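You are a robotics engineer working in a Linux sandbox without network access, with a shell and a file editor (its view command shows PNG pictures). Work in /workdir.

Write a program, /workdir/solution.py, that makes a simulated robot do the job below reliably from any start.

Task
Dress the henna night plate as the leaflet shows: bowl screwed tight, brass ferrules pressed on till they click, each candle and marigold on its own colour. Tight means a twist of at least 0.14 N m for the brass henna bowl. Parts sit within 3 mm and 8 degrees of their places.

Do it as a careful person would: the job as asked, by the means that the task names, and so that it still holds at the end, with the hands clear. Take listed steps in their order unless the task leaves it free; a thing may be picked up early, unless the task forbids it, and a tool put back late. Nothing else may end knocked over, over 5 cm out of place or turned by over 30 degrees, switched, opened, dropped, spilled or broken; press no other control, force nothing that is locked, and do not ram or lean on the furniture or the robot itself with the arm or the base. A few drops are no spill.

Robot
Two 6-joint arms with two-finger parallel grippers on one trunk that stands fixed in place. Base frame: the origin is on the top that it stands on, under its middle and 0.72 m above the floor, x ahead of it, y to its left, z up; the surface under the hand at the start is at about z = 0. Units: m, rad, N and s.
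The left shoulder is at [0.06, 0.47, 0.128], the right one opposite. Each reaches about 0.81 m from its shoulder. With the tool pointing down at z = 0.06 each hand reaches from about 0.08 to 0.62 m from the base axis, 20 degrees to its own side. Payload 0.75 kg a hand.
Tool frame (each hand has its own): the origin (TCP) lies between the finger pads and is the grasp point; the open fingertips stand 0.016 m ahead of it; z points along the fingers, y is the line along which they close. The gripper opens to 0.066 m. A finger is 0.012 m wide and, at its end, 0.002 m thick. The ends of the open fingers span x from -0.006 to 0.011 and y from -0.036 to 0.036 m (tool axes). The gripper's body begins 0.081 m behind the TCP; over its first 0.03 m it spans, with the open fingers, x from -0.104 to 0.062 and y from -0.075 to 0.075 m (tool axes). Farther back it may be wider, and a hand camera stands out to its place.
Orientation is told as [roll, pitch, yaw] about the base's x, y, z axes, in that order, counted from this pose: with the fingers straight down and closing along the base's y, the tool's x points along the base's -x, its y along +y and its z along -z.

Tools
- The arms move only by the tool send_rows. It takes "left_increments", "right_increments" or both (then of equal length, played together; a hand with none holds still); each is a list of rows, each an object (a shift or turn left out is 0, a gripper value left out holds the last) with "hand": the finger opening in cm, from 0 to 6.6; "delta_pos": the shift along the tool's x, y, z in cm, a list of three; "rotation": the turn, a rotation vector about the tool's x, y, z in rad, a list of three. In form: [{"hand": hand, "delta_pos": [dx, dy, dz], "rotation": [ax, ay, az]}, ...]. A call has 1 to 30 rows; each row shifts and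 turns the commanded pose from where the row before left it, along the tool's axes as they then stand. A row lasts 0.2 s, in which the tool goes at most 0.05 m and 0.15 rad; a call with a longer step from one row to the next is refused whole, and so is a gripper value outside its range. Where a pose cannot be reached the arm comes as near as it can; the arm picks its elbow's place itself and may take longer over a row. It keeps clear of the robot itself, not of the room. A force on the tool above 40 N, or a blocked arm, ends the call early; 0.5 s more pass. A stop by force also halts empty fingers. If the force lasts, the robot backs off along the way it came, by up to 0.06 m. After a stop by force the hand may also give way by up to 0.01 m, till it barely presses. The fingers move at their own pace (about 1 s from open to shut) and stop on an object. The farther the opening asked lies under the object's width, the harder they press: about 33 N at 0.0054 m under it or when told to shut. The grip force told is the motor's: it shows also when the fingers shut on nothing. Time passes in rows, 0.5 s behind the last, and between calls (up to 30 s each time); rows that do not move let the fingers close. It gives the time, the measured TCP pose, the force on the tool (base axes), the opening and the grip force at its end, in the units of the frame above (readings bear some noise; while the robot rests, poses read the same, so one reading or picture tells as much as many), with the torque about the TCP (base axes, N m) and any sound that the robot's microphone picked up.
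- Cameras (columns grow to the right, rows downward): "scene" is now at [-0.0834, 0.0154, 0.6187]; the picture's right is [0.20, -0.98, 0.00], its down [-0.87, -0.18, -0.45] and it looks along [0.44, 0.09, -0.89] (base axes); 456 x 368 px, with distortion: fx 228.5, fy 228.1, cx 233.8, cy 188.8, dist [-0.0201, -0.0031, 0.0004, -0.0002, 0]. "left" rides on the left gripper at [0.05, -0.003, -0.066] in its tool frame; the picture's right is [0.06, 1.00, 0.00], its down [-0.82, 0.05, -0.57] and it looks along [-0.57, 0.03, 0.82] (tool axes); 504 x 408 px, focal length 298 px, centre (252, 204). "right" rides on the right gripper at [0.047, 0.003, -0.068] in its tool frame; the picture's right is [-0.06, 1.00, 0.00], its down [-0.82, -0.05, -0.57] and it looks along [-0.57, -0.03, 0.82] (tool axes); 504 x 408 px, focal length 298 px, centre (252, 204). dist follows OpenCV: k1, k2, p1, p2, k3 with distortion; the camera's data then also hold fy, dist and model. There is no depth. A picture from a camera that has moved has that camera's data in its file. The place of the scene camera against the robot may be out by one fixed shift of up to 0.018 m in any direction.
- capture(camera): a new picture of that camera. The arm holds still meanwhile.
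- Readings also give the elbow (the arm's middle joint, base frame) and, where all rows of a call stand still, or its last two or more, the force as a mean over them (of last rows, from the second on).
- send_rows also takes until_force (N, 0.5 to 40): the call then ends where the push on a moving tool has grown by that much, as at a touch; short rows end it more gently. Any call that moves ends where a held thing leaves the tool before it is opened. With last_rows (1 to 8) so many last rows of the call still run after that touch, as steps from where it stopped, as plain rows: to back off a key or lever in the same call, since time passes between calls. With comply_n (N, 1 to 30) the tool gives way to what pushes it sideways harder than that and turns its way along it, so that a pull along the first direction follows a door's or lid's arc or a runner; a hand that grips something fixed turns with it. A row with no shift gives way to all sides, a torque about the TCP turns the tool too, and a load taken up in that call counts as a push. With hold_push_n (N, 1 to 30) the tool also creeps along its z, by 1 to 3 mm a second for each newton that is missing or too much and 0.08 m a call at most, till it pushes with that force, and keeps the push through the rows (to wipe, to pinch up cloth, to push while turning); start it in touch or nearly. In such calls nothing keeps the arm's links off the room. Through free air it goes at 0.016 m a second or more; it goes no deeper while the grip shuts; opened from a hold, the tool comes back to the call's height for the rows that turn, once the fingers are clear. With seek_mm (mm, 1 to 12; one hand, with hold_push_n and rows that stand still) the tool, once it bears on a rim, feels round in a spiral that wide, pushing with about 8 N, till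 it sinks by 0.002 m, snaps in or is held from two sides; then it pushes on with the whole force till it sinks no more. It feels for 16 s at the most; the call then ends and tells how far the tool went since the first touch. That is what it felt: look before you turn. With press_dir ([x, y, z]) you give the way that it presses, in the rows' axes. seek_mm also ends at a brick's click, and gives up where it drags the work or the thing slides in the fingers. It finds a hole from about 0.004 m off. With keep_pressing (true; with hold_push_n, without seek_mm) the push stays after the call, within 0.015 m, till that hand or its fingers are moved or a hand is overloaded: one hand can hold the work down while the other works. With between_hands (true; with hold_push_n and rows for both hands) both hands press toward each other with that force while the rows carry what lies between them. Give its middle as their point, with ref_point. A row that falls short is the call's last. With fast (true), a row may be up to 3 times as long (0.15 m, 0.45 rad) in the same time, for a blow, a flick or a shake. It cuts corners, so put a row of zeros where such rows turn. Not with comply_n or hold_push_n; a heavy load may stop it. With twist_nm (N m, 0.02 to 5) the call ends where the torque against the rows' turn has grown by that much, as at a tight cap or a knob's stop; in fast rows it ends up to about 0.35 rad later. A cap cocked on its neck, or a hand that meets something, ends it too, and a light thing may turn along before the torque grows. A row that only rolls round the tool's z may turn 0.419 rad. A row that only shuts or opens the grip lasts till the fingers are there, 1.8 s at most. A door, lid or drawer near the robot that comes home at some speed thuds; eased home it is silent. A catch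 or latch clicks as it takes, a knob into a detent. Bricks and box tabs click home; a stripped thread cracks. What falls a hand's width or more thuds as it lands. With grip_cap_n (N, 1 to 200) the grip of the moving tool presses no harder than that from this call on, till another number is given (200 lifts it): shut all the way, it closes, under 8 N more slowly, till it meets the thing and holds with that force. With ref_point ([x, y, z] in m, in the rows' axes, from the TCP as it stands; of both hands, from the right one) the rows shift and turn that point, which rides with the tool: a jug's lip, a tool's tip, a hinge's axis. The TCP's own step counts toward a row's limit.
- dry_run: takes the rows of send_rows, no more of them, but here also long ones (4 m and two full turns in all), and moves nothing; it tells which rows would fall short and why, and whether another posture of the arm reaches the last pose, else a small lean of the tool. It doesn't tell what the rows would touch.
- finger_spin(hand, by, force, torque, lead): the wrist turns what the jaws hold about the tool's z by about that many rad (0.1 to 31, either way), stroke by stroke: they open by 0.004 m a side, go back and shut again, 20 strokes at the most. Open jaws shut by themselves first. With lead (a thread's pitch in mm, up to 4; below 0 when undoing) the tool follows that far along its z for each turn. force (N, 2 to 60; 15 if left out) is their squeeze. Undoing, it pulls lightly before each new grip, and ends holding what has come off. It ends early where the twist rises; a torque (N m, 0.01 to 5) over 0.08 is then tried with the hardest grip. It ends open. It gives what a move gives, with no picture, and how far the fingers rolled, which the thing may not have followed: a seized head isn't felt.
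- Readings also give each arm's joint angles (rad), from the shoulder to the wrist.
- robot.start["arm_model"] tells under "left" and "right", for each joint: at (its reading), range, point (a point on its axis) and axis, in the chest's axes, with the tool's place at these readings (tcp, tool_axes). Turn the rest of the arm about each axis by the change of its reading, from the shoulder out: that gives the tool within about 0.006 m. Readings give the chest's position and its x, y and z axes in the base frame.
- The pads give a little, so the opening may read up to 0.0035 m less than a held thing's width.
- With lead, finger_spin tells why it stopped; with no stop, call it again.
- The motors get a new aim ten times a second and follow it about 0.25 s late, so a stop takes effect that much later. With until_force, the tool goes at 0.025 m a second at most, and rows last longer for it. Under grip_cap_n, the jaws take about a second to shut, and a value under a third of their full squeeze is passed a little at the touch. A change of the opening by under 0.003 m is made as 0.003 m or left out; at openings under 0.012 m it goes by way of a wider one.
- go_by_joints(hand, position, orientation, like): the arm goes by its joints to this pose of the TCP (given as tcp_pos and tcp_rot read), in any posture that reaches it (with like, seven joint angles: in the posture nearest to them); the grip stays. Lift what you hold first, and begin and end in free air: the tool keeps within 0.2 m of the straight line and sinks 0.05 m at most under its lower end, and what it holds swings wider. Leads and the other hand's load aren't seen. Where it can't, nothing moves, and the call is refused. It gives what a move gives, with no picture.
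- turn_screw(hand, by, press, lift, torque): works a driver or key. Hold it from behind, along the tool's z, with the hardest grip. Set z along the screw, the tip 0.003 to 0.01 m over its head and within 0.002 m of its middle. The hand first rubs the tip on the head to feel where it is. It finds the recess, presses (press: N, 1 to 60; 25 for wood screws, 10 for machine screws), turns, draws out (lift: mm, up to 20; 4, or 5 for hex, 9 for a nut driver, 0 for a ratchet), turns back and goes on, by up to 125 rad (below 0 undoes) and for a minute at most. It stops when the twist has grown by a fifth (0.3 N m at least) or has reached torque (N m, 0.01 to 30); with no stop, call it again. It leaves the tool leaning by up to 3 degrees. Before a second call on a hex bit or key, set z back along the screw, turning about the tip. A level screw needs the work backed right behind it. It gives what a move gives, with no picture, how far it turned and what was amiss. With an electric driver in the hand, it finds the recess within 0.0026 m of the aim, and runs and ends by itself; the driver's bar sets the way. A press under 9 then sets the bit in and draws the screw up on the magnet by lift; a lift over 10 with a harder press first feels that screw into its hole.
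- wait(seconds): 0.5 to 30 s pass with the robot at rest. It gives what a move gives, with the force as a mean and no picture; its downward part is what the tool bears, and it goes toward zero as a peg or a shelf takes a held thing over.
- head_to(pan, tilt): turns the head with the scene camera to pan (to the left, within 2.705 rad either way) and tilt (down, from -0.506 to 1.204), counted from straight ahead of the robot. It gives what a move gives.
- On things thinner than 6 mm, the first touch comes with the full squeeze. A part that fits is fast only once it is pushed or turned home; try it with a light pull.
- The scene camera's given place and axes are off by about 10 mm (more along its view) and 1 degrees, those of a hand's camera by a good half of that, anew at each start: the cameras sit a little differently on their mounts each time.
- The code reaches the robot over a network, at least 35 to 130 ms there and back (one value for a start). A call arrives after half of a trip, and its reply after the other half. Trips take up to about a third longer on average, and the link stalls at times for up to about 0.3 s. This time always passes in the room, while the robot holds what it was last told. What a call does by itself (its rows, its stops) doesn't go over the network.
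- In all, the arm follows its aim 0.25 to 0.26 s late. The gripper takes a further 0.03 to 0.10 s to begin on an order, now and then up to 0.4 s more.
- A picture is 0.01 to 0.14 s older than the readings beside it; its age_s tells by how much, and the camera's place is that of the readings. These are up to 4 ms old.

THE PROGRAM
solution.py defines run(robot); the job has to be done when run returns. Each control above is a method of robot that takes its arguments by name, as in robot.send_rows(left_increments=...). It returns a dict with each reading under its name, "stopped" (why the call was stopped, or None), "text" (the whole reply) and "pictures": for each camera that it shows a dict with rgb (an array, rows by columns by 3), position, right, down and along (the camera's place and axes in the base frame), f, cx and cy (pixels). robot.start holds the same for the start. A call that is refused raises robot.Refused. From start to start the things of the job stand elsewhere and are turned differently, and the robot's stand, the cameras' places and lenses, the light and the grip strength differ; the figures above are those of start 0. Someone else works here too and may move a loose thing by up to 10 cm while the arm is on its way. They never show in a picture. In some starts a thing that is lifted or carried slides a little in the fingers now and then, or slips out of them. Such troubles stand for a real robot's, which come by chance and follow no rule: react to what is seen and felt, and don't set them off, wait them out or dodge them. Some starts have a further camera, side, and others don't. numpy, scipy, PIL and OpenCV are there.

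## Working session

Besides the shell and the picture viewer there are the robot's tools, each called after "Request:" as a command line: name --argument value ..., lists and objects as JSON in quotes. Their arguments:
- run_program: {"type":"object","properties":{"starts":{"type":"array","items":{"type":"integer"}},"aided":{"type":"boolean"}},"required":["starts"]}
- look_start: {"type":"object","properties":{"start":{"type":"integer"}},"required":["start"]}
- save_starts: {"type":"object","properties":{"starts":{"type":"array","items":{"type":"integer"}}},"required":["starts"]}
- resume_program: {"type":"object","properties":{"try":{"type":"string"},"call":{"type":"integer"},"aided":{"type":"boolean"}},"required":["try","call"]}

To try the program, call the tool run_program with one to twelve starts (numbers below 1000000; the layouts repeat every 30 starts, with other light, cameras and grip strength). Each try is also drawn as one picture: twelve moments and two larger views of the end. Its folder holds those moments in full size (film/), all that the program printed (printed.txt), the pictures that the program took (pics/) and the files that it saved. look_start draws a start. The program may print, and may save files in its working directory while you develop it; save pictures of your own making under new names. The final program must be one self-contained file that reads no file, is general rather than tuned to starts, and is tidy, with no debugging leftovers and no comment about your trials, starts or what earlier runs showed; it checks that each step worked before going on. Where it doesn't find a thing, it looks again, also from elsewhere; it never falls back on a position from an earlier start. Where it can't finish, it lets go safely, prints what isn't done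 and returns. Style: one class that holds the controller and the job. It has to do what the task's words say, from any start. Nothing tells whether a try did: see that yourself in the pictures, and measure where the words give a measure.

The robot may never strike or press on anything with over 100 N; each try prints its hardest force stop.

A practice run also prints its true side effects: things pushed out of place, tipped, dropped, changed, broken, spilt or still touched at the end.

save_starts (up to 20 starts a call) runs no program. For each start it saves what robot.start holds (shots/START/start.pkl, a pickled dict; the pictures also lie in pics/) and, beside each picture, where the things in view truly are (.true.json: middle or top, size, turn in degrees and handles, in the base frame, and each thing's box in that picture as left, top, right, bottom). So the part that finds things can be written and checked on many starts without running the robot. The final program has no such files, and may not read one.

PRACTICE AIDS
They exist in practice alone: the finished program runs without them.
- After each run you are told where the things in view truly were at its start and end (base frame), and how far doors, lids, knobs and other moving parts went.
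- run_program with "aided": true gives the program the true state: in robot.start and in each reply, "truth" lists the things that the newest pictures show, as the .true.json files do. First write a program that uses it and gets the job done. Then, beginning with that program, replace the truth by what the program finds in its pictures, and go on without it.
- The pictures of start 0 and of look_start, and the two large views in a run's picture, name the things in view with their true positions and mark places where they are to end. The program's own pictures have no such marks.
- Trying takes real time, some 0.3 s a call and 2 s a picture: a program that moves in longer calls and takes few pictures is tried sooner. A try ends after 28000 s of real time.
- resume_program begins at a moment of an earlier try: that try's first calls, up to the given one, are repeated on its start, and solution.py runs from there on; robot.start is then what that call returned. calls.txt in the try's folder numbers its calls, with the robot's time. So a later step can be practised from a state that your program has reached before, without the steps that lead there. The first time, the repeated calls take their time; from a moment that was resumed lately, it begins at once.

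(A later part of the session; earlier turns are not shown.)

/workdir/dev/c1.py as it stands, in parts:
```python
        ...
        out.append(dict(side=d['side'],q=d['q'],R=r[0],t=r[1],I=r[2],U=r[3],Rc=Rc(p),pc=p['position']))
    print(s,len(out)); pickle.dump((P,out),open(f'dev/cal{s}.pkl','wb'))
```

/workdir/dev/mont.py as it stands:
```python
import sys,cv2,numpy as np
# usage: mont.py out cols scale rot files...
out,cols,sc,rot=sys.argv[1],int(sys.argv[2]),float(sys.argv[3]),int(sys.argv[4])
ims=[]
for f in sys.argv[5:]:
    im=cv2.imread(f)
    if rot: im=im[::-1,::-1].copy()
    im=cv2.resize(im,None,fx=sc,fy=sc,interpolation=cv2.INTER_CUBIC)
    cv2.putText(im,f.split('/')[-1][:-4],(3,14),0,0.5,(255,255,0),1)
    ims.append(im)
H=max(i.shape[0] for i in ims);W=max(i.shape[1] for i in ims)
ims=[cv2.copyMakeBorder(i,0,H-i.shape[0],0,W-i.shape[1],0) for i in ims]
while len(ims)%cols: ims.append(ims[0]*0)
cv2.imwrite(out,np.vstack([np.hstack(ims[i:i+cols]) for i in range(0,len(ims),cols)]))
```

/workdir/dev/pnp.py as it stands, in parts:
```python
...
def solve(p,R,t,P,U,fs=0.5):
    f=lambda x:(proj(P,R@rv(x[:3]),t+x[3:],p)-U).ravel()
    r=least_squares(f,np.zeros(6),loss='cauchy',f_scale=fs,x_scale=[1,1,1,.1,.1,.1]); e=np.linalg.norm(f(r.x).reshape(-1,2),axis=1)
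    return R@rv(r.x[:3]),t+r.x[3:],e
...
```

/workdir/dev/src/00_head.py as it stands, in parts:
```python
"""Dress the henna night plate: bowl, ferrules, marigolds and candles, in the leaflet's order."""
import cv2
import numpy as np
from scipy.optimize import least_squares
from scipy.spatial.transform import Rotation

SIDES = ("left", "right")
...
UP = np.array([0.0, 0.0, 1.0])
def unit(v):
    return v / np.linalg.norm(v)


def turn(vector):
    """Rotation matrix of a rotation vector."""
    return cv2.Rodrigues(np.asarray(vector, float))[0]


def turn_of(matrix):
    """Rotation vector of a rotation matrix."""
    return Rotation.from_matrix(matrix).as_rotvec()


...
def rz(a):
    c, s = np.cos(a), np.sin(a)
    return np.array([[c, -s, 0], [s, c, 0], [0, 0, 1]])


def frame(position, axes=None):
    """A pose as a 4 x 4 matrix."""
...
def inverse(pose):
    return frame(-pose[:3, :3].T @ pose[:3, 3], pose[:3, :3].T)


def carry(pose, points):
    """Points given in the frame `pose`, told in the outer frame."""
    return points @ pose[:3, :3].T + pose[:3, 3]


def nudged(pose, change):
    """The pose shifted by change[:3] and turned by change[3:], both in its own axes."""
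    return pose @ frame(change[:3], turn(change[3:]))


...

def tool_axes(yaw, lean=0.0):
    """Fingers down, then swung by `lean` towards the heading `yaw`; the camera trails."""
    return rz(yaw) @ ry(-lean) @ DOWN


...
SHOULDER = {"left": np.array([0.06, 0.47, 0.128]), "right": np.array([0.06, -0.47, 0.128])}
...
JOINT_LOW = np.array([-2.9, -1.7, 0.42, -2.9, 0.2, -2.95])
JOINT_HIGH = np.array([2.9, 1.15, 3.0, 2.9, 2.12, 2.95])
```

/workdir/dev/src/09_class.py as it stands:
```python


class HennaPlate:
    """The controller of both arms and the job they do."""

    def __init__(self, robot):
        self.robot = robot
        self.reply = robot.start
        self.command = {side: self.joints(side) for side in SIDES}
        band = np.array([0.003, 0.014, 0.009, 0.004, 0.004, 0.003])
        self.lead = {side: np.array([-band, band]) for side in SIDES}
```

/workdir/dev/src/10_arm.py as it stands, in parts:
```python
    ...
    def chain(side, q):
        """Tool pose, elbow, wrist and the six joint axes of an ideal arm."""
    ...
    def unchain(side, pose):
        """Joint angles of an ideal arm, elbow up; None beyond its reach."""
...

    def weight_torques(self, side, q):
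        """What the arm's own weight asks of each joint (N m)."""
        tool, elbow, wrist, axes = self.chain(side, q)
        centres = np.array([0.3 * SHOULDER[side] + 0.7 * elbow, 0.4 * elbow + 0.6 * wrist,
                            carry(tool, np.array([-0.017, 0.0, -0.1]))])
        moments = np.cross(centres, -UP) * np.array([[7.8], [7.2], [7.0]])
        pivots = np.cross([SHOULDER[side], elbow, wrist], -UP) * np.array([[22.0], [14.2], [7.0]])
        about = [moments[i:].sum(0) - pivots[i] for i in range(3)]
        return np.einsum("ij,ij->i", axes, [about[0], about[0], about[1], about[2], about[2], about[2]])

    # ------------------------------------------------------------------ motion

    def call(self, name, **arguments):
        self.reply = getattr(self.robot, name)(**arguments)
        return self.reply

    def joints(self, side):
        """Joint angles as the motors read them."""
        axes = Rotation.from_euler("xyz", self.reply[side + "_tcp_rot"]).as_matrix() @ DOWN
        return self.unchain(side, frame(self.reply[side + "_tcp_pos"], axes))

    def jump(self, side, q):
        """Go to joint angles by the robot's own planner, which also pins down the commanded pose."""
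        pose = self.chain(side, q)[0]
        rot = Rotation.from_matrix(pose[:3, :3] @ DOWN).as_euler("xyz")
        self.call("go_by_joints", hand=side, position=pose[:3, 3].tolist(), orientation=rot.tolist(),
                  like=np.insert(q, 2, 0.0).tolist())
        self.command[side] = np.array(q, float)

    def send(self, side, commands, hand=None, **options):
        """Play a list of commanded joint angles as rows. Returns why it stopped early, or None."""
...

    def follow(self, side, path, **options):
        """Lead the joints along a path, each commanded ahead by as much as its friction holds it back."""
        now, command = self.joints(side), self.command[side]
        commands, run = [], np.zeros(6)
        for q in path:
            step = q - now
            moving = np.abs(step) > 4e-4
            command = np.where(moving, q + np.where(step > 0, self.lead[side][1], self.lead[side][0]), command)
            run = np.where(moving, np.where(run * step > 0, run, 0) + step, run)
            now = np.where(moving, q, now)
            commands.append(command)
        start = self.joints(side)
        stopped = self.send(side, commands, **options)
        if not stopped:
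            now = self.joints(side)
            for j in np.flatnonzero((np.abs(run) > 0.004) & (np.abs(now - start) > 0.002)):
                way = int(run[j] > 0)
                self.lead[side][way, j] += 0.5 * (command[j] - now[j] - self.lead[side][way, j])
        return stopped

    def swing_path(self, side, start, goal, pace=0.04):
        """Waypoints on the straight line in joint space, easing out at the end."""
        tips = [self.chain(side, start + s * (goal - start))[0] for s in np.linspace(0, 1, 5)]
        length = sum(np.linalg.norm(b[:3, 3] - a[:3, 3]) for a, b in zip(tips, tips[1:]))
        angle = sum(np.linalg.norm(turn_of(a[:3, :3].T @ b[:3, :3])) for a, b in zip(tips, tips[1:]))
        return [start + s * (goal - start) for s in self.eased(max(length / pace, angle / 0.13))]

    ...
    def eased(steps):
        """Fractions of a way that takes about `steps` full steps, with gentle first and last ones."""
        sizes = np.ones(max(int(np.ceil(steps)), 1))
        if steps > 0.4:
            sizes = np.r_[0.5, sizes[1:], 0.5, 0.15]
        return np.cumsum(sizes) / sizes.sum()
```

```bash
cd /workdir; cat > dev/c2.py <<'E'
import pickle
exec(open('dev/src/00_head.py').read()+open('dev/src/09_class.py').read()+open('dev/src/10_arm.py').read())
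np.set_printoptions(precision=2, suppress=True, linewidth=170)
j=HennaPlate.__new__(HennaPlate)
def gn(f,n,it=4):
    x=np.zeros(n)
    for _ in range(it):
        r=f(x); J=np.array([(f(x+1e-4*e)-r)/1e-4 for e in np.eye(n)]).T
        x=x-np.linalg.solve(J.T@J+np.eye(n),J.T@r+x)
    return x
for s in (0,1,3):
    P,out=pickle.load(open(f'dev/cal{s}.pkl','rb'))
    for d in out:
        d['tau']=j.weight_torques(d['side'],d['q']); d['mount']=inverse(j.chain(d['side'],d['q'])[0])@frame(d['pc'],d['Rc'])
    M={h:[d['mount'] for d in out if d['side']==h] for h in SIDES}
    M={h:frame(np.mean([m[:3,3] for m in M[h]],0),Rotation.from_matrix([m[:3,:3] for m in M[h]]).mean().as_matrix()) for h in SIDES}
    for name,use in (('off',(1,0,0,0,0)),('off+flex',(1,1,0,0,0)),('off+flex+play',(1,1,1,0,0)),('+base',(1,1,1,1,0)),('+gain',(1,1,1,0,1))):
        sd=np.array([[.006]*3+[.012]*3]+[[0.05*use[0]]*6,np.array([0,.01,.01,.1,.1,.1])*use[1],np.array([0,0,0,.02,.02,.02])*use[2],[.01*use[3]]*6,[.02*use[4]]*6])
        sd=np.r_[.02,.02,.002,.05,np.tile(sd.ravel(),2)]; on=sd>0
        def full(z):
            x=np.zeros(len(sd)); x[on]=z*sd[on]; return x
        def f(z):
            x=full(z)
            pl=frame(np.r_[P['centre'][:2],0.004]+x[:3],rz(np.radians(P['yaw'])+x[3])); r=[]
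            for d in out:
                y=x[4:].reshape(2,-1)[SIDES.index(d['side'])].reshape(-1,6)
                q=d['q']+y[1]+y[2]*d['tau']+y[3]*np.tanh(d['tau']/0.03)+y[5]*(d['q']-[0,0,1.5,0,1.5,0])
                cam=nudged(j.chain(d['side'],q)[0]@M[d['side']],y[0]); cam=frame(y[4,:3]+SHOULDER[d['side']],turn(y[4,3:]))@frame(-SHOULDER[d['side']])@cam
                obs=pl@frame(d['t'],d['R']); e=cam@inverse(obs)
                r.append(np.r_[(carry(e,pl[:3,3])-pl[:3,3])/0.0005,turn_of(e[:3,:3])/0.002])
            return np.ravel(r)
        z=gn(f,on.sum()); e=f(z).reshape(-1,6); x=full(z)
        print(s,name,'rms mm',e[:,:3].std(0)*0.5,'deg',np.degrees(e[:,3:].std(0)*0.002),'plate',x[:4]*1000)
        if name in('off+flex+play',):
            for h in range(2): print(x[4:].reshape(2,-1,6)[h,:4]*1000)
E
python3 dev/c2.py
```

```text
0 off rms mm [0.22 0.28 0.34] deg [0.07 0.09 0.06] plate [  0.64   1.72   0.91 -10.57]
0 off+flex rms mm [0.23 0.24 0.31] deg [0.07 0.08 0.05] plate [ -0.29   1.52   1.32 -10.52]
0 off+flex+play rms mm [0.23 0.23 0.31] deg [0.07 0.08 0.05] plate [ -0.28   1.58   1.28 -10.43]
[[  4.67  10.97   5.19   2.06   4.04   2.15]
 [ 22.21  -1.35   2.13 -56.78  -8.81  -6.9 ]
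 [  0.     0.36  -0.48   0.93   1.47  12.66]
 [  0.     0.     0.    -0.06  -0.31   0.46]]
[[  5.03  -5.37   5.34 -11.35   6.97   3.93]
 [-11.12  -4.99   8.95  42.08   7.62   2.58]
 [  0.    -0.06  -4.02   3.49  -3.38  -1.93]
 [  0.     0.     0.    -0.27   0.95  -0.3 ]]
0 +base rms mm [0.2  0.15 0.11] deg [0.05 0.07 0.04] plate [ 0.89  2.08  0.12 -2.51]
0 +gain rms mm [0.23 0.24 0.31] deg [0.06 0.08 0.06] plate [-0.31  1.97  1.43 -9.91]
1 off rms mm [0.24 0.2  0.2 ] deg [0.06 0.07 0.05] plate [  1.98  -4.22   0.33 -18.93]
1 off+flex rms mm [0.23 0.19 0.21] deg [0.05 0.06 0.05] plate [  2.13  -4.32   1.15 -19.19]
1 off+flex+play rms mm [0.22 0.19 0.21] deg [0.05 0.06 0.05] plate [  2.15  -4.34   1.14 -19.17]
[[ -3.2   -2.51  -9.06   3.16  -4.02  -2.2 ]
 [  9.28   6.21  -2.71  11.36 -26.6    1.8 ]
 [  0.    -0.19  -1.98  -2.98  -1.44  13.6 ]
 [  0.     0.     0.    -0.48  -0.06  -0.11]]
[[  0.36  -1.09   8.58  -9.67  -7.19  -2.95]
 [-17.51   1.17  -0.46   7.42  22.66  31.11]
 [  0.    -0.09   0.54  -4.65  -2.66  42.89]
 [  0.     0.     0.     0.33   4.1   -2.04]]
1 +base rms mm [0.21 0.19 0.2 ] deg [0.05 0.06 0.05] plate [  1.46  -2.69   0.11 -15.06]
1 +gain rms mm [0.21 0.19 0.2 ] deg [0.05 0.06 0.05] plate [  2.17  -4.11   1.04 -18.86]
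3 off rms mm [0.22 0.24 0.3 ] deg [0.07 0.07 0.05] plate [ 0.8  -1.53  0.43 -7.79]
3 off+flex rms mm [0.21 0.22 0.28] deg [0.06 0.07 0.05] plate [ 1.59 -1.6   0.2  -8.  ]
3 off+flex+play rms mm [0.22 0.21 0.28] deg [0.06 0.06 0.05] plate [ 1.59 -1.56  0.17 -8.04]
[[  5.81  -2.29   1.84   3.11   3.09  -0.87]
 [ 13.09   3.14  -9.43 -20.44 -22.18  24.17]
 [  0.    -0.1    2.28  -3.79   0.03 -15.72]
 [  0.     0.     0.     0.26  -0.2    0.89]]
[[ -0.54   0.91   0.24  -4.75  10.6    4.51]
 [ 12.31   6.85  -6.67 -36.9   -1.4  -43.46]
 [  0.    -0.48  -0.83   3.45  -0.94 -56.65]
 [  0.     0.     0.    -0.58   0.51   1.82]]
3 +base rms mm [0.14 0.18 0.14] deg [0.05 0.05 0.05] plate [ 2.8  -1.27  0.07 -4.21]
3 +gain rms mm [0.19 0.2  0.25] deg [0.05 0.06 0.05] plate [ 2.27 -1.29  0.22 -7.29]
```

```bash
cd /workdir; python3 dev/mont.py dev/a.png 10 0.38 1 $(for i in $(seq 0 29); do echo shots/$i/pics/000_left.png shots/$i/pics/000_right.png; done)
```

```text
(no output)
```

View /workdir/dev/a.png

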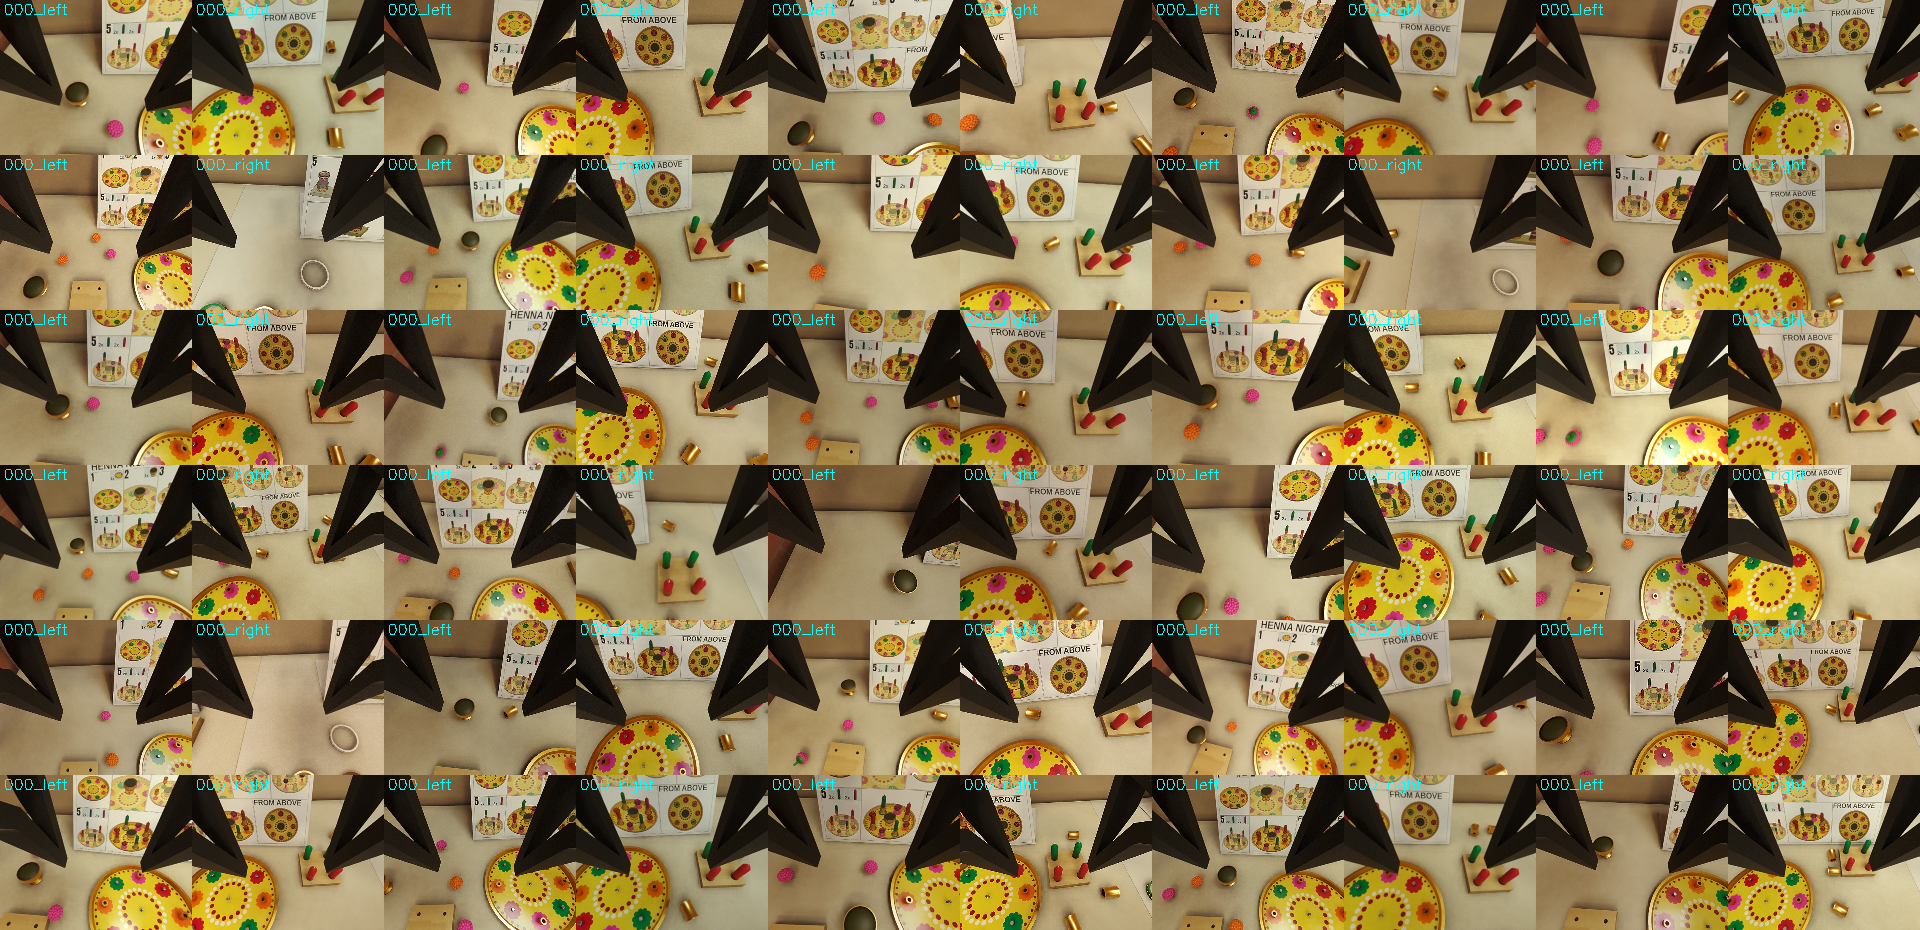

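```bash
cd /workdir; python3 - <<'E'
import re
p='dev/src/00_head.py'; s=open(p).read()
s=s.replace('import cv2\n','from types import SimpleNamespace\n\nimport cv2\n').replace("from scipy.optimize import least_squares\n","")
s=s.replace('''def tool_axes(yaw''','''def circle(count, start=0.0):
    """Points of the unit circle in the plane z = 0."""
    angles = start + np.arange(count) * 2 * np.pi / count
    return np.stack([np.cos(angles), np.sin(angles), 0 * angles], -1)


def fit(residuals, spread, rounds=4, soft=None):
    """Gauss-Newton about zero. `spread` is each unknown's prior; residuals beyond `soft` count less."""
    spread = np.asarray(spread, float)
    z = np.zeros(len(spread))
    for _ in range(rounds):
        r = residuals(z * spread)
        slope = np.array([(residuals((z + d) * spread) - r) * 1e4 for d in 1e-4 * np.eye(len(z))]).T
        weighted = slope.T if soft is None else slope.T / (1 + (r / soft) ** 2)
        z -= np.linalg.solve(weighted @ slope + np.eye(len(z)), weighted @ r + z)
    return z * spread


def tool_axes(yaw''')
s+='''
# The plate, in its own frame: the origin is the middle of its painted face.
FACE_HEIGHT, PLATE_RADIUS, RIM_HEIGHT = 0.004, 0.124, 0.021
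FLOWERS = 0.089 * circle(8)
FLOWER_COLOURS = ("orange", "red", "pink", "green") * 2
# Rings of painted dots: their middles, their radius, the channel that shows them, dark or bright.
DOT_RINGS = ((0.041 * circle(16), 0.0046, 1, -1), (0.052 * circle(24), 0.0048, 2, 1), (0.109 * circle(48), 0.0027, 1, -1))


class Trouble(Exception):
    """A step that did not work."""
'''
open(p,'w').write(s)
p='dev/src/10_arm.py'; s=open(p).read()
a=s.index('    def weight_torques'); b=s.index('    # ------------------------------------------------------------------ motion')
s=s[:a]+'''    def tool(self, side, q=None):
        """Where the tool truly is at these readings (by default the present ones)."""
        arm = self.arm[side]
        return arm.base @ self.chain(side, (self.joints(side) if q is None else q) + arm.offset)[0]

    def solve(self, side, pose):
        """Readings that truly put the tool at the pose; None outside the arm's working range."""
        arm = self.arm[side]
        q = self.unchain(side, inverse(arm.base) @ pose)
        if q is None:
            return None
        q -= arm.offset
        return q if np.all(q > JOINT_LOW) and np.all(q < JOINT_HIGH) else None

    def weight_torques(self, side, q):
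        """What the arm's own weight asks of each joint (N m)."""
        tool, elbow, wrist, axes = self.chain(side, q)
        centres = np.array([0.3 * SHOULDER[side] + 0.7 * elbow, 0.4 * elbow + 0.6 * wrist,
                            carry(tool, np.array([-0.017, 0.0, -0.1]))])
        moments = np.cross(centres, -UP) * np.array([[7.8], [7.2], [7.0]])
        pivots = np.cross([SHOULDER[side], elbow, wrist], -UP) * np.array([[22.0], [14.2], [7.0]])
        about = [moments[i:].sum(0) - pivots[i] for i in range(3)]
        return np.einsum("ij,ij->i", axes, [about[0], about[0], about[1], about[2], about[2], about[2]])

'''+s[b:]
s=s.replace("self.command[side]","self.arm[side].command")
open(p,'w').write(s)
E
cat > dev/l1.py <<'E'
import re,numpy as np
np.set_printoptions(precision=1,suppress=True,linewidth=150)
# lag model from the printed logs: regress lag on torque for each direction
for s in (0,1,3):
  for h in 'lr':
    rows=[l for l in open(f'runs/007_start{s}/printed.txt') if l.startswith(h+' ')]
    g=lambda l,k:np.array(re.search(k+r' \[([^\]]*)\]',l).group(1).split(),float)
    lag=np.array([g(l,'lag') for l in rows]); tau=np.array([g(l,'tau') for l in rows])
    o=f'{s}{h} '
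    m=lag[:,1]<-2.8*tau[:,1]; o+=' sh- '+str(np.polyfit(tau[m,1],lag[m,1],1))+' sh+ '+str(np.median(lag[~m,1]))
    m=lag[:,2]<-9; o+=' el %d %d'%(np.median(lag[m,2]),np.median(lag[~m,2]))
    for j in(3,4,5):
        a=np.polyfit(tau[:,j]+1e-6*np.random.rand(len(tau)),lag[:,j],1); o+=f' j{j} {a} {np.std(lag[:,j]-np.polyval(a,tau[:,j])):.1f}'
    print(o)
E
python3 dev/l1.py
```

```text
0l  sh- [ -2.7 -11.3] sh+ -3.0 el -19 0 j3 [-21.5   0.3] 3.8 j4 [-26.5   4.5] 4.4 j5 [-3098662.         2.2] 4.9
0r  sh- [ -1.6 -21.9] sh+ -7.0 el -16 -1 j3 [-24.6   0.6] 2.9 j4 [-33.7   6.4] 5.2 j5 [-5.  0.] 4.7
1l  sh- [-4.4 -4.3] sh+ -5.0 el -16 0 j3 [-23.3   1.4] 4.0 j4 [-25.6   3.2] 4.4 j5 [-9656641.7        2.5] 6.5
1r  sh- [ -0.6 -30.2] sh+ -8.0 el -14 2 j3 [-20.9  -1.2] 3.9 j4 [-33.2   4.2] 6.9 j5 [47.3 -0.2] 4.5
3l  sh- [-4.8 -0.8] sh+ -3.0 el -19 -1 j3 [-12.    0.6] 2.9 j4 [-26.1   3. ] 5.2 j5 [-3465501.7        2.1] 5.3
3r  sh- [ -3.  -13.4] sh+ -8.0 el -14 1 j3 [-31.5  -2. ] 2.9 j4 [-0.  -2.4] 6.5 j5 [-51.1  -0.9] 4.1
```

```bash
cd /workdir; python3 - <<'E'
p='dev/src/00_head.py'; s=open(p).read()
s=s.replace('''
# The plate, in its own''','''# A joint rests short of its command: it sags under its load, and friction holds it back either way.
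SAG = np.array([0.0, 0.0026, 0.0028, 0.02, 0.015, 0.0])
STICK = np.array([0.0035, 0.002, 0.002, 0.004, 0.0055, 0.0045])
STICK_PER_LOAD = np.array([0.0, 0.0016, 0.0025, 0.0, 0.0, 0.0])

# The plate, in its own''')
open(p,'w').write(s)
p='dev/src/10_arm.py'; s=open(p).read()
a=s.index('    def follow('); b=s.index('    def swing_path')
s=s[:a]+'''    def lead(self, side, q, rising):
        """How far the command has to lie beyond the angles q for joints that are rising or falling."""
        load = self.weight_torques(side, q)
        stick = STICK + STICK_PER_LOAD * np.abs(load)
        learnt = self.arm[side].lead
        return np.where(rising, stick + learnt[1], learnt[0] - stick) - SAG * load

    def follow(self, side, path, **options):
        """Lead the joints along a path in spite of their friction. Returns why it stopped early, or None."""
        arm = self.arm[side]
        start = now = self.joints(side)
        command, commands, run = arm.command, [], np.zeros(6)
        for q in path:
            step = q - now
            moving = np.abs(step) > 6e-4
            command = np.where(moving, q + self.lead(side, q, step > 0), command)
            run = np.where(moving, np.where(run * step > 0, run, 0) + step, run)
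            now = np.where(moving, q, now)
            commands.append(command)
        stopped = self.send(side, commands, **options)
        if not stopped and "until_force" not in options:
            reached = self.joints(side)
            for j in np.flatnonzero(np.abs(run) > 0.0015):
                arm.lead[int(run[j] > 0), j] += np.clip(0.5 * (now[j] - reached[j]), -0.004, 0.004)
        return stopped

    def line_path(self, side, start, goal, pace=0.02):
        """Waypoints on the straight line between two true poses; None if it leaves the working range."""
        shift, twist = goal[:3, 3] - start[:3, 3], turn_of(start[:3, :3].T @ goal[:3, :3])
        path = [self.solve(side, frame(start[:3, 3] + s * shift, start[:3, :3] @ turn(s * twist)))
                for s in self.eased(max(np.linalg.norm(shift) / pace, np.linalg.norm(twist) / 0.1))]
        return None if any(q is None for q in path) else path

    def slide(self, side, goal, pace=0.02, **options):
        """Move the tool straight to a true pose."""
        path = self.line_path(side, self.tool(side), goal, pace)
        if path is None:
            raise Trouble("a straight move leaves the arm's reach")
        return self.follow(side, path, **options)

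    def settle(self, side, goal, within=0.0008, tries=4):
        """Correct what friction left between the tool and its goal."""
        for _ in range(tries):
            miss = inverse(goal) @ self.tool(side)
            if np.linalg.norm(miss[:3, 3]) < within and np.linalg.norm(turn_of(miss[:3, :3])) < 0.01:
                break
            self.slide(side, goal)

    def grip(self, side, opening, force=200):
        """Open or shut the fingers; returns the opening they came to."""
        self.call("send_rows", **{side + "_increments": [{"hand": 100 * opening}]}, grip_cap_n=force)
        return self.reply[side + "_opening"]

'''+s[b:]
s=s.replace("        start = now = self.joints(side)\n","        now = self.joints(side)\n")
open(p,'w').write(s)
E
cat > dev/src/09_class.py <<'E'


class HennaPlate:
    """The controller of both arms and the job they do."""

    def __init__(self, robot):
        self.robot = robot
        self.reply = robot.start
        self.arm = {}
        for side in SIDES:
            picture = robot.start["pictures"][side]
            axes = Rotation.from_matrix(np.array([picture["right"], picture["down"], picture["along"]]).T)
            mount = inverse(self.chain(side, self.joints(side))[0]) @ frame(picture["position"], axes.as_matrix())
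            self.arm[side] = SimpleNamespace(command=self.joints(side), lead=np.zeros((2, 6)), offset=np.zeros(6),
                                             base=np.eye(4), mount=mount, told_mount=mount, white=None, held=None)
        self.plate = None
        self.parts = []
E
cat > dev/src/20_see.py <<'E'

    # ------------------------------------------------------------------ pictures

    def look(self, side):
        """A picture from a hand's camera, with the camera's true pose."""
        picture = self.robot.capture(camera=side)["pictures"][side]
        return self.make_view(side, picture, self.joints(side), self.reply[side + "_opening"])

    def make_view(self, side, picture, q, opening):
        arm = self.arm[side]
        rgb = np.asarray(picture["rgb"], np.float32)
        smooth = cv2.GaussianBlur(rgb, (0, 0), 1.0)
        if arm.white is None:
            pale = smooth[(smooth.min(2) > 0.55 * smooth.max(2)) & (smooth.max(2) > 90) & (smooth.max(2) < 245)]
            if len(pale) > 5000:
                arm.white = np.median(pale / pale.mean(1, keepdims=True), 0).astype(np.float32)
        white = np.ones(3, np.float32) if arm.white is None else arm.white
        tool = self.tool(side, q)
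        view = SimpleNamespace(side=side, q=q, tool=tool, pose=tool @ arm.mount, opening=opening, rgb=rgb / white,
                               focal=picture["f"], centre=np.array([picture["cx"], picture["cy"]]))
        view.hue, view.saturation, view.value = cv2.split(cv2.cvtColor(smooth / white, cv2.COLOR_RGB2HSV))
        view.free = view.value > 55
        return view

    @staticmethod
    def project(view, points):
        """Pixels of points given in the base frame."""
        seen = (points - view.pose[:3, 3]) @ view.pose[:3, :3]
        return seen[..., :2] / np.maximum(seen[..., 2:], 1e-3) * view.focal + view.centre

    @staticmethod
    def rays(view, pixels):
        """Directions, in the base frame, in which these pixels look."""
        flat = (np.asarray(pixels, float) - view.centre) / view.focal
        return np.concatenate([flat, np.ones_like(flat[..., :1])], -1) @ view.pose[:3, :3].T

    def on_level(self, view, pixels, height):
        """Where the rays of these pixels meet a level plane."""
        rays = self.rays(view, pixels)
        return view.pose[:3, 3] + rays * (height - view.pose[2, 3]) / np.minimum(rays[..., 2:], -1e-3)

    @staticmethod
    def sample(image, pixels):
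        """The image at fractional pixels; zero outside it."""
        where = np.asarray(pixels, np.float32).reshape(-1, pixels.shape[-2], 2)
        taken = cv2.remap(image.astype(np.float32, copy=False), where, None, cv2.INTER_LINEAR)
        return taken.reshape(pixels.shape[:-1] + image.shape[2:])

    @staticmethod
    def coloured(view, colour):
        """Mask of the pixels of one of the job's colours."""
        low, high, saturation = HUES[colour]
        return ((view.hue - low) % 360 < high - low) & (view.saturation > saturation) & view.free

    # ------------------------------------------------------------------ the plate

    def search_plate(self, view):
        """Rough pose of the plate from its yellow face and its flowers; None if it isn't in the picture."""
        cell = 0.004
        xs, ys = np.arange(-0.1, 0.65, cell), np.arange(-0.4, 0.5, cell)
        pixels = self.project(view, np.stack(np.meshgrid(xs, ys, [FACE_HEIGHT], indexing="ij"), -1)[:, :, 0])

        def share(image, radius):
            disc = cv2.getStructuringElement(cv2.MORPH_ELLIPSE, (2 * int(radius / cell) + 1,) * 2).astype(np.float32)
            return cv2.filter2D(self.sample(image, pixels), -1, disc / disc.sum())

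        flowers = {colour: share(self.coloured(view, colour), 0.017) for colour in set(FLOWER_COLOURS)}
        face = 6 * share(self.coloured(view, "yellow"), 0.11)
        best = (3.0, None)
        for yaw in np.radians(np.arange(0, 180, 3)):
            score = face.copy()
            for place, colour in zip(FLOWERS @ rz(yaw).T, FLOWER_COLOURS):
                score += np.roll(flowers[colour], -np.round(place[:2] / cell).astype(int), (0, 1))
            i, k = np.unravel_index(score.argmax(), score.shape)
            if score[i, k] > best[0]:
                best = (score[i, k], frame([xs[i], ys[k], FACE_HEIGHT], rz(yaw)))
        return best[1]

    def find_dots(self, view, plate):
        """For each ring, the painted dots that show, as points in the plane of `plate`."""
        cell, half = 0.0005, 260
        steps = np.arange(-half, half + 1) * cell
        pixels = self.project(view, carry(plate, np.stack(np.meshgrid(steps, steps, [0.0], indexing="ij"), -1)[:, :, 0]))
        flat, free = self.sample(view.rgb, pixels), self.sample(view.free | self.coloured(view, "red"), pixels)
        found = []
        for _, radius, channel, sign in DOT_RINGS:
            size = int((radius + 0.0015) / cell)
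            near = np.hypot(*np.mgrid[-size:size + 1, -size:size + 1]) * cell
            match = cv2.matchTemplate(flat[..., channel], (sign * np.tanh((radius - near) / 0.0007)).astype(np.float32),
                                      cv2.TM_CCOEFF_NORMED)
            peak = (match > 0.8) & (match >= cv2.dilate(match, np.ones((7, 7)))) & (free[size:-size, size:-size] > 0.5)
            i, k = np.nonzero(peak[1:-1, 1:-1])
            i, k = i + 1, k + 1
            fine = [(a - b) / (2 * (a + b - 2 * match[i, k]) - 1e-9)
                    for a, b in ((match[i - 1, k], match[i + 1, k]), (match[i, k - 1], match[i, k + 1]))]
            found.append(np.stack([i + fine[0] + size - half, k + fine[1] + size - half, 0 * i], -1) * cell)
        return found

    def fit_plate(self, view, guess, loose=False):
        """The plate's pose as this picture shows it, from its dots; None if too few agree with the guess.

        Unless `loose`, the plate is taken to lie nearly level and at its height.
        """
        def pair(found, change, reach):
            model, seen = [], []
            for (ring, *_), dots in zip(DOT_RINGS, found):
                if len(dots):
                    gaps = np.linalg.norm(carry(change, ring)[:, None] - dots, axis=2)
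                    model.append(ring[gaps.min(1) < reach])
                    seen.append(dots[gaps.argmin(1)[gaps.min(1) < reach]])
            return np.concatenate(model + [np.zeros((0, 3))]), np.concatenate(seen + [np.zeros((0, 3))])

        plate = guess
        spread = [0.02, 0.02, 0.02, 0.08, 0.08, 0.1] if loose else [0.01, 0.01, 0.001, 0.004, 0.004, 0.05]
        found = self.find_dots(view, guess)
        steps = np.arange(-0.012, 0.0121, 0.002)
        change = max((frame([x, y, 0.0]) for x in steps for y in steps),
                     key=lambda c: len(pair(found[:2], c, 0.003)[0]) - 100 * np.linalg.norm(c[:3, 3]))
        for reach, rings in ((0.0035, 2), (0.004, 3), (0.002, 3), (0.0008, 3)):
            model, seen = pair(found[:rings], change, reach)
            if len(model) < 6:
                return None
            pixels = self.project(view, carry(plate, seen))
            step = fit(lambda x: (self.project(view, carry(nudged(guess, x), model)) - pixels).ravel() / 0.4, spread, 6, 4.0)
            plate, change = nudged(guess, step), np.eye(4)
            if reach > 0.001:
                found = self.find_dots(view, plate)
        misses = np.linalg.norm(self.project(view, carry(plate, model)) - pixels, axis=1)
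        view.dots = int((misses < 0.7).sum())
        return plate if view.dots >= max(10, 0.75 * len(model)) else None

    def see_plate(self, view, loose=False):
        """The plate's pose in this picture, looked for afresh if it isn't where it was; None if not seen."""
        plate = None if self.plate is None else self.fit_plate(view, self.plate, loose)
        if plate is None or view.dots < 20:
            guess = self.search_plate(view)
            if guess is not None and self.plate is not None and guess[:3, 0] @ self.plate[:3, 0] < 0:
                guess = guess @ frame([0, 0, 0], rz(np.pi))
            if guess is not None and (plate is None or np.linalg.norm(guess[:3, 3] - plate[:3, 3]) > 0.008):
                known, dots = plate, getattr(view, "dots", 0)
                plate = self.fit_plate(view, guess, loose)
                if plate is None or (known is not None and view.dots <= dots):
                    plate, view.dots = known, dots
        return plate

    @staticmethod
    def levelled(plate):
        return frame([plate[0, 3], plate[1, 3], FACE_HEIGHT], rz(np.arctan2(plate[1, 0], plate[0, 0])))

    def calibrate(self, sightings):
        """Fit joint offsets, camera mounts and arm bases to (side, readings, plate in the camera's frame).

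        Returns each sighting's miss in metres.
        """
        spread = np.r_[[0.007] * 3, [0.012] * 3, 0.02, 0.01, 0.01, 0.04, 0.04, 0.04, [0.001] * 3, 0.003, 0.003]
        guess = self.plate

        def residuals(x):
            self.plate = nudged(guess, np.r_[x[:3], 0, 0, x[3]])
            for side, y in zip(SIDES, x[4:].reshape(2, -1)):
                arm = self.arm[side]
                arm.mount, arm.offset = nudged(arm.told_mount, y[:6]), y[6:12]
                arm.base = frame(SHOULDER[side] + y[12:15], turn([y[15], y[16], 0])) @ frame(-SHOULDER[side])
            errors = [inverse(self.plate) @ self.tool(side, q) @ self.arm[side].mount @ seen for side, q, seen in sightings]
            return np.ravel([np.r_[e[:3, 3] / 0.0003, turn_of(e[:3, :3]) / 0.0015] for e in errors])

        misses = residuals(fit(residuals, np.r_[0.03, 0.03, 1e-5, 0.1, spread, spread], 4))
        return 0.0003 * np.linalg.norm(misses.reshape(-1, 6)[:, :3], axis=1)
E
cat > dev/src/01_col.py <<'E'


# Hue from, hue to (degrees) and least saturation, with the table top counted as white.
HUES = {"yellow": (42, 75, 0.45), "green": (100, 190, 0.3), "pink": (285, 338, 0.3), "red": (340, 372, 0.5),
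        "orange": (8, 30, 0.6), "brass": (22, 50, 0.5)}
E
cat > dev/off.py <<'E'
# offline helper: load the class without a robot
import glob,pickle,time,json,sys
exec(''.join(open(f).read() for f in sorted(glob.glob('/workdir/dev/src/[0-8]*.py'))))
np.set_printoptions(precision=4, suppress=True, linewidth=170)
def job(s):
    return HennaPlate(SimpleNamespace(start=pickle.load(open(f'/workdir/shots/{s}/start.pkl','rb'))))
E
cat > dev/t1.py <<'E'
exec(open('dev/off.py').read())
for s in (0,1,3):
    j=job(s); P,log=pickle.load(open(f'runs/007_start{s}/log.pkl','rb')); S=[]; t0=time.time(); n=[]
    for d in log:
        if d['tag']!='plate': continue
        v=j.make_view(d['side'],d['pic'],d['q'],d['opening'])
        g=j.search_plate(v)
        if g is not None and j.plate is not None and g[:3,0]@j.plate[:3,0]<0: g=g@frame([0,0,0],rz(np.pi))
        pl=None if g is None else j.fit_plate(v,g,True)
        n.append(-2 if g is None else -1 if pl is None else v.dots)
        if pl is None: continue
        if j.plate is None: j.plate=j.levelled(pl)
        S.append((d['side'],d['q'],inverse(v.pose)@pl))
    print(n,time.time()-t0,[j.arm[h].white for h in SIDES])
    m=j.calibrate(S); print(np.round(m*1000,1),j.plate[:3,3],np.degrees(np.arctan2(j.plate[1,0],j.plate[0,0])),P['centre'],P['yaw'])
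    pickle.dump((j.arm,j.plate),open(f'dev/arm{s}.pkl','wb'))
E
python3 dev/t1.py
```

```text
[66, 60, 76, 80, 56, 73, 79, 54, 67, 72, 59, 67, 75, 69, 69, 64, 63, 68, 65, 62, 65, 79, 66, 73, 65, 63, 72, 68, 74, 68, 75, 69, 74, 68, 69, 59, 70, 74, 74, 79] 6.433962106704712 [array([1.1107, 1.0506, 0.8399], dtype=float32), array([1.0768, 1.0604, 0.8637], dtype=float32)]
[0.1 0.3 0.2 0.3 0.4 0.4 0.3 0.4 0.2 0.3 0.1 0.2 0.1 0.3 0.3 0.3 0.4 0.2 0.2 0.6 0.2 0.  0.1 0.6 0.4 0.3 0.2 0.1 0.4 0.3 0.4 0.3 0.3 0.2 0.2 0.5 0.2 0.3 0.2 0.4] [0.3323 0.0447 0.004 ] 85.70193305409201 [0.331, 0.043, 0.011] -94.0
[70, 63, 83, 80, 61, 82, 81, 62, 78, 82, 61, 75, 82, 78, 79, 70, 66, 78, 70, 83, 82, 64, 74, 67, 61, 71, 71, 75, 69, 71, 64, 70, 66, 71, 78, 78, 76, 71, 72, 72] 6.318976163864136 [array([1.1324, 1.0462, 0.8217], dtype=float32), array([1.1549, 1.0524, 0.7913], dtype=float32)]
[0.2 0.3 0.5 0.3 0.2 0.1 0.3 0.4 0.2 0.4 0.2 0.5 0.5 0.3 0.2 0.1 0.4 0.1 0.3 0.5 0.4 0.4 0.1 0.6 0.7 0.4 0.3 0.4 0.3 0.4 0.3 0.2 0.5 0.3 0.8 0.3 0.6 0.2 0.2 0.3] [0.3316 0.0537 0.004 ] 102.92288281532593 [0.33, 0.058, 0.011] -76.0
[70, 68, 82, 71, 58, 80, 82, 78, 63, 72, 79, 65, 72, 74, 80, 68, 82, 76, 67, 66, 80, 65, 55, 70, 78, 64, 72, 73, 72, 61, 56, 62, 71, 68, 80, 64, 68, 59, 69, 75] 5.991426229476929 [array([1.1525, 1.0404, 0.807 ], dtype=float32), array([1.1522, 1.048 , 0.7996], dtype=float32)]
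[0.3 0.2 0.6 0.2 0.3 0.5 0.2 0.4 0.3 0.3 0.1 0.1 0.3 0.2 0.3 0.2 0.  0.3 0.4 0.2 0.3 0.2 0.2 0.2 0.3 0.2 0.2 0.2 0.1 0.3 0.2 0.3 0.2 0.2 0.3 0.5 0.5 0.2 0.3 0.2] [0.2478 0.0203 0.004 ] 172.69804325648894 [0.245, 0.022, 0.011] 173.0
```

```bash
cd /workdir; cat > dev/t2.py <<'E'
exec(open('dev/off.py').read())
ims=[]
for s in (0,1,3):
    j=job(s); j.arm,j.plate=pickle.load(open(f'dev/arm{s}.pkl','rb')); P,log=pickle.load(open(f'runs/007_start{s}/log.pkl','rb'))
    for d in log:
        if d['tag']!='fing': continue
        v=j.make_view(d['side'],d['pic'],d['q'],d['opening'])
        if s==0 and d['side']=='left': ims.append(d['pic']['rgb'][::-1,::-1,::-1])
        if d['opening']<0.06: continue
        # the two tip corners of each finger, taken back to the plane y = +-opening/2
        m=(v.value<60).astype('u1'); n,lab,st,_=cv2.connectedComponentsWithStats(cv2.morphologyEx(m,cv2.MORPH_OPEN,np.ones((2,2))))
        o=f"{s}{d['side'][0]} {d['opening']} "
        for sg in(-1,1):
            k=lab[400,30 if sg<0 else 474] or lab[380,10 if sg<0 else 494]
            ys,xs=np.nonzero(lab==k); 
            for w in((-sg*0.6,-1),(-sg,-0.1)):
                sel=ys<215; i=np.argmax((xs*w[0]+ys*w[1])[sel]); px=np.array([xs[sel][i],ys[sel][i]],float)+0.7*unit(np.array(w))
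                r=np.r_[(px-v.centre)/v.focal,1]@j.arm[v.side].mount[:3,:3].T; c=j.arm[v.side].mount[:3,3]
                o+=str(np.round(1000*(c+r*(sg*d['opening']/2-c[1])/r[1]),1))
        print(o)
cv2.imwrite('dev/a.png',np.hstack(ims))
E
python3 dev/t2.py
```

```text
0l 0.0655 [  36.6  -32.8 -118.9][  36.6  -32.8 -118.8][ 39.7  32.8 -14.1][-0.3 32.8 14.2]
0r 0.0661 [  7.4 -33.1  16. ][ -1.3 -33.1  16.4][ 9.2 33.1 14. ][ 5.5 33.1 14.7]
1l 0.0659 [  8.6 -33.   15.1][  1.6 -33.   16.6][ 55.6  33.  -13.7][-0.9 33.  14.7]
1r 0.0656 [  7.9 -32.8  16.1][ -1.7 -32.8  16.3][ 8.6 32.8 13.7][-0.5 32.8 14.4]
3l 0.0659 [  8.6 -33.   15.3][ -1.1 -33.   16.5][ 49.6  33.  -15.3][-0.5 33.  14.9]
3r 0.0659 [  8.  -33.   15.5][ -0.8 -33.   16.8][ 9.  33.  13.2][-0.1 33.  14.2]
```

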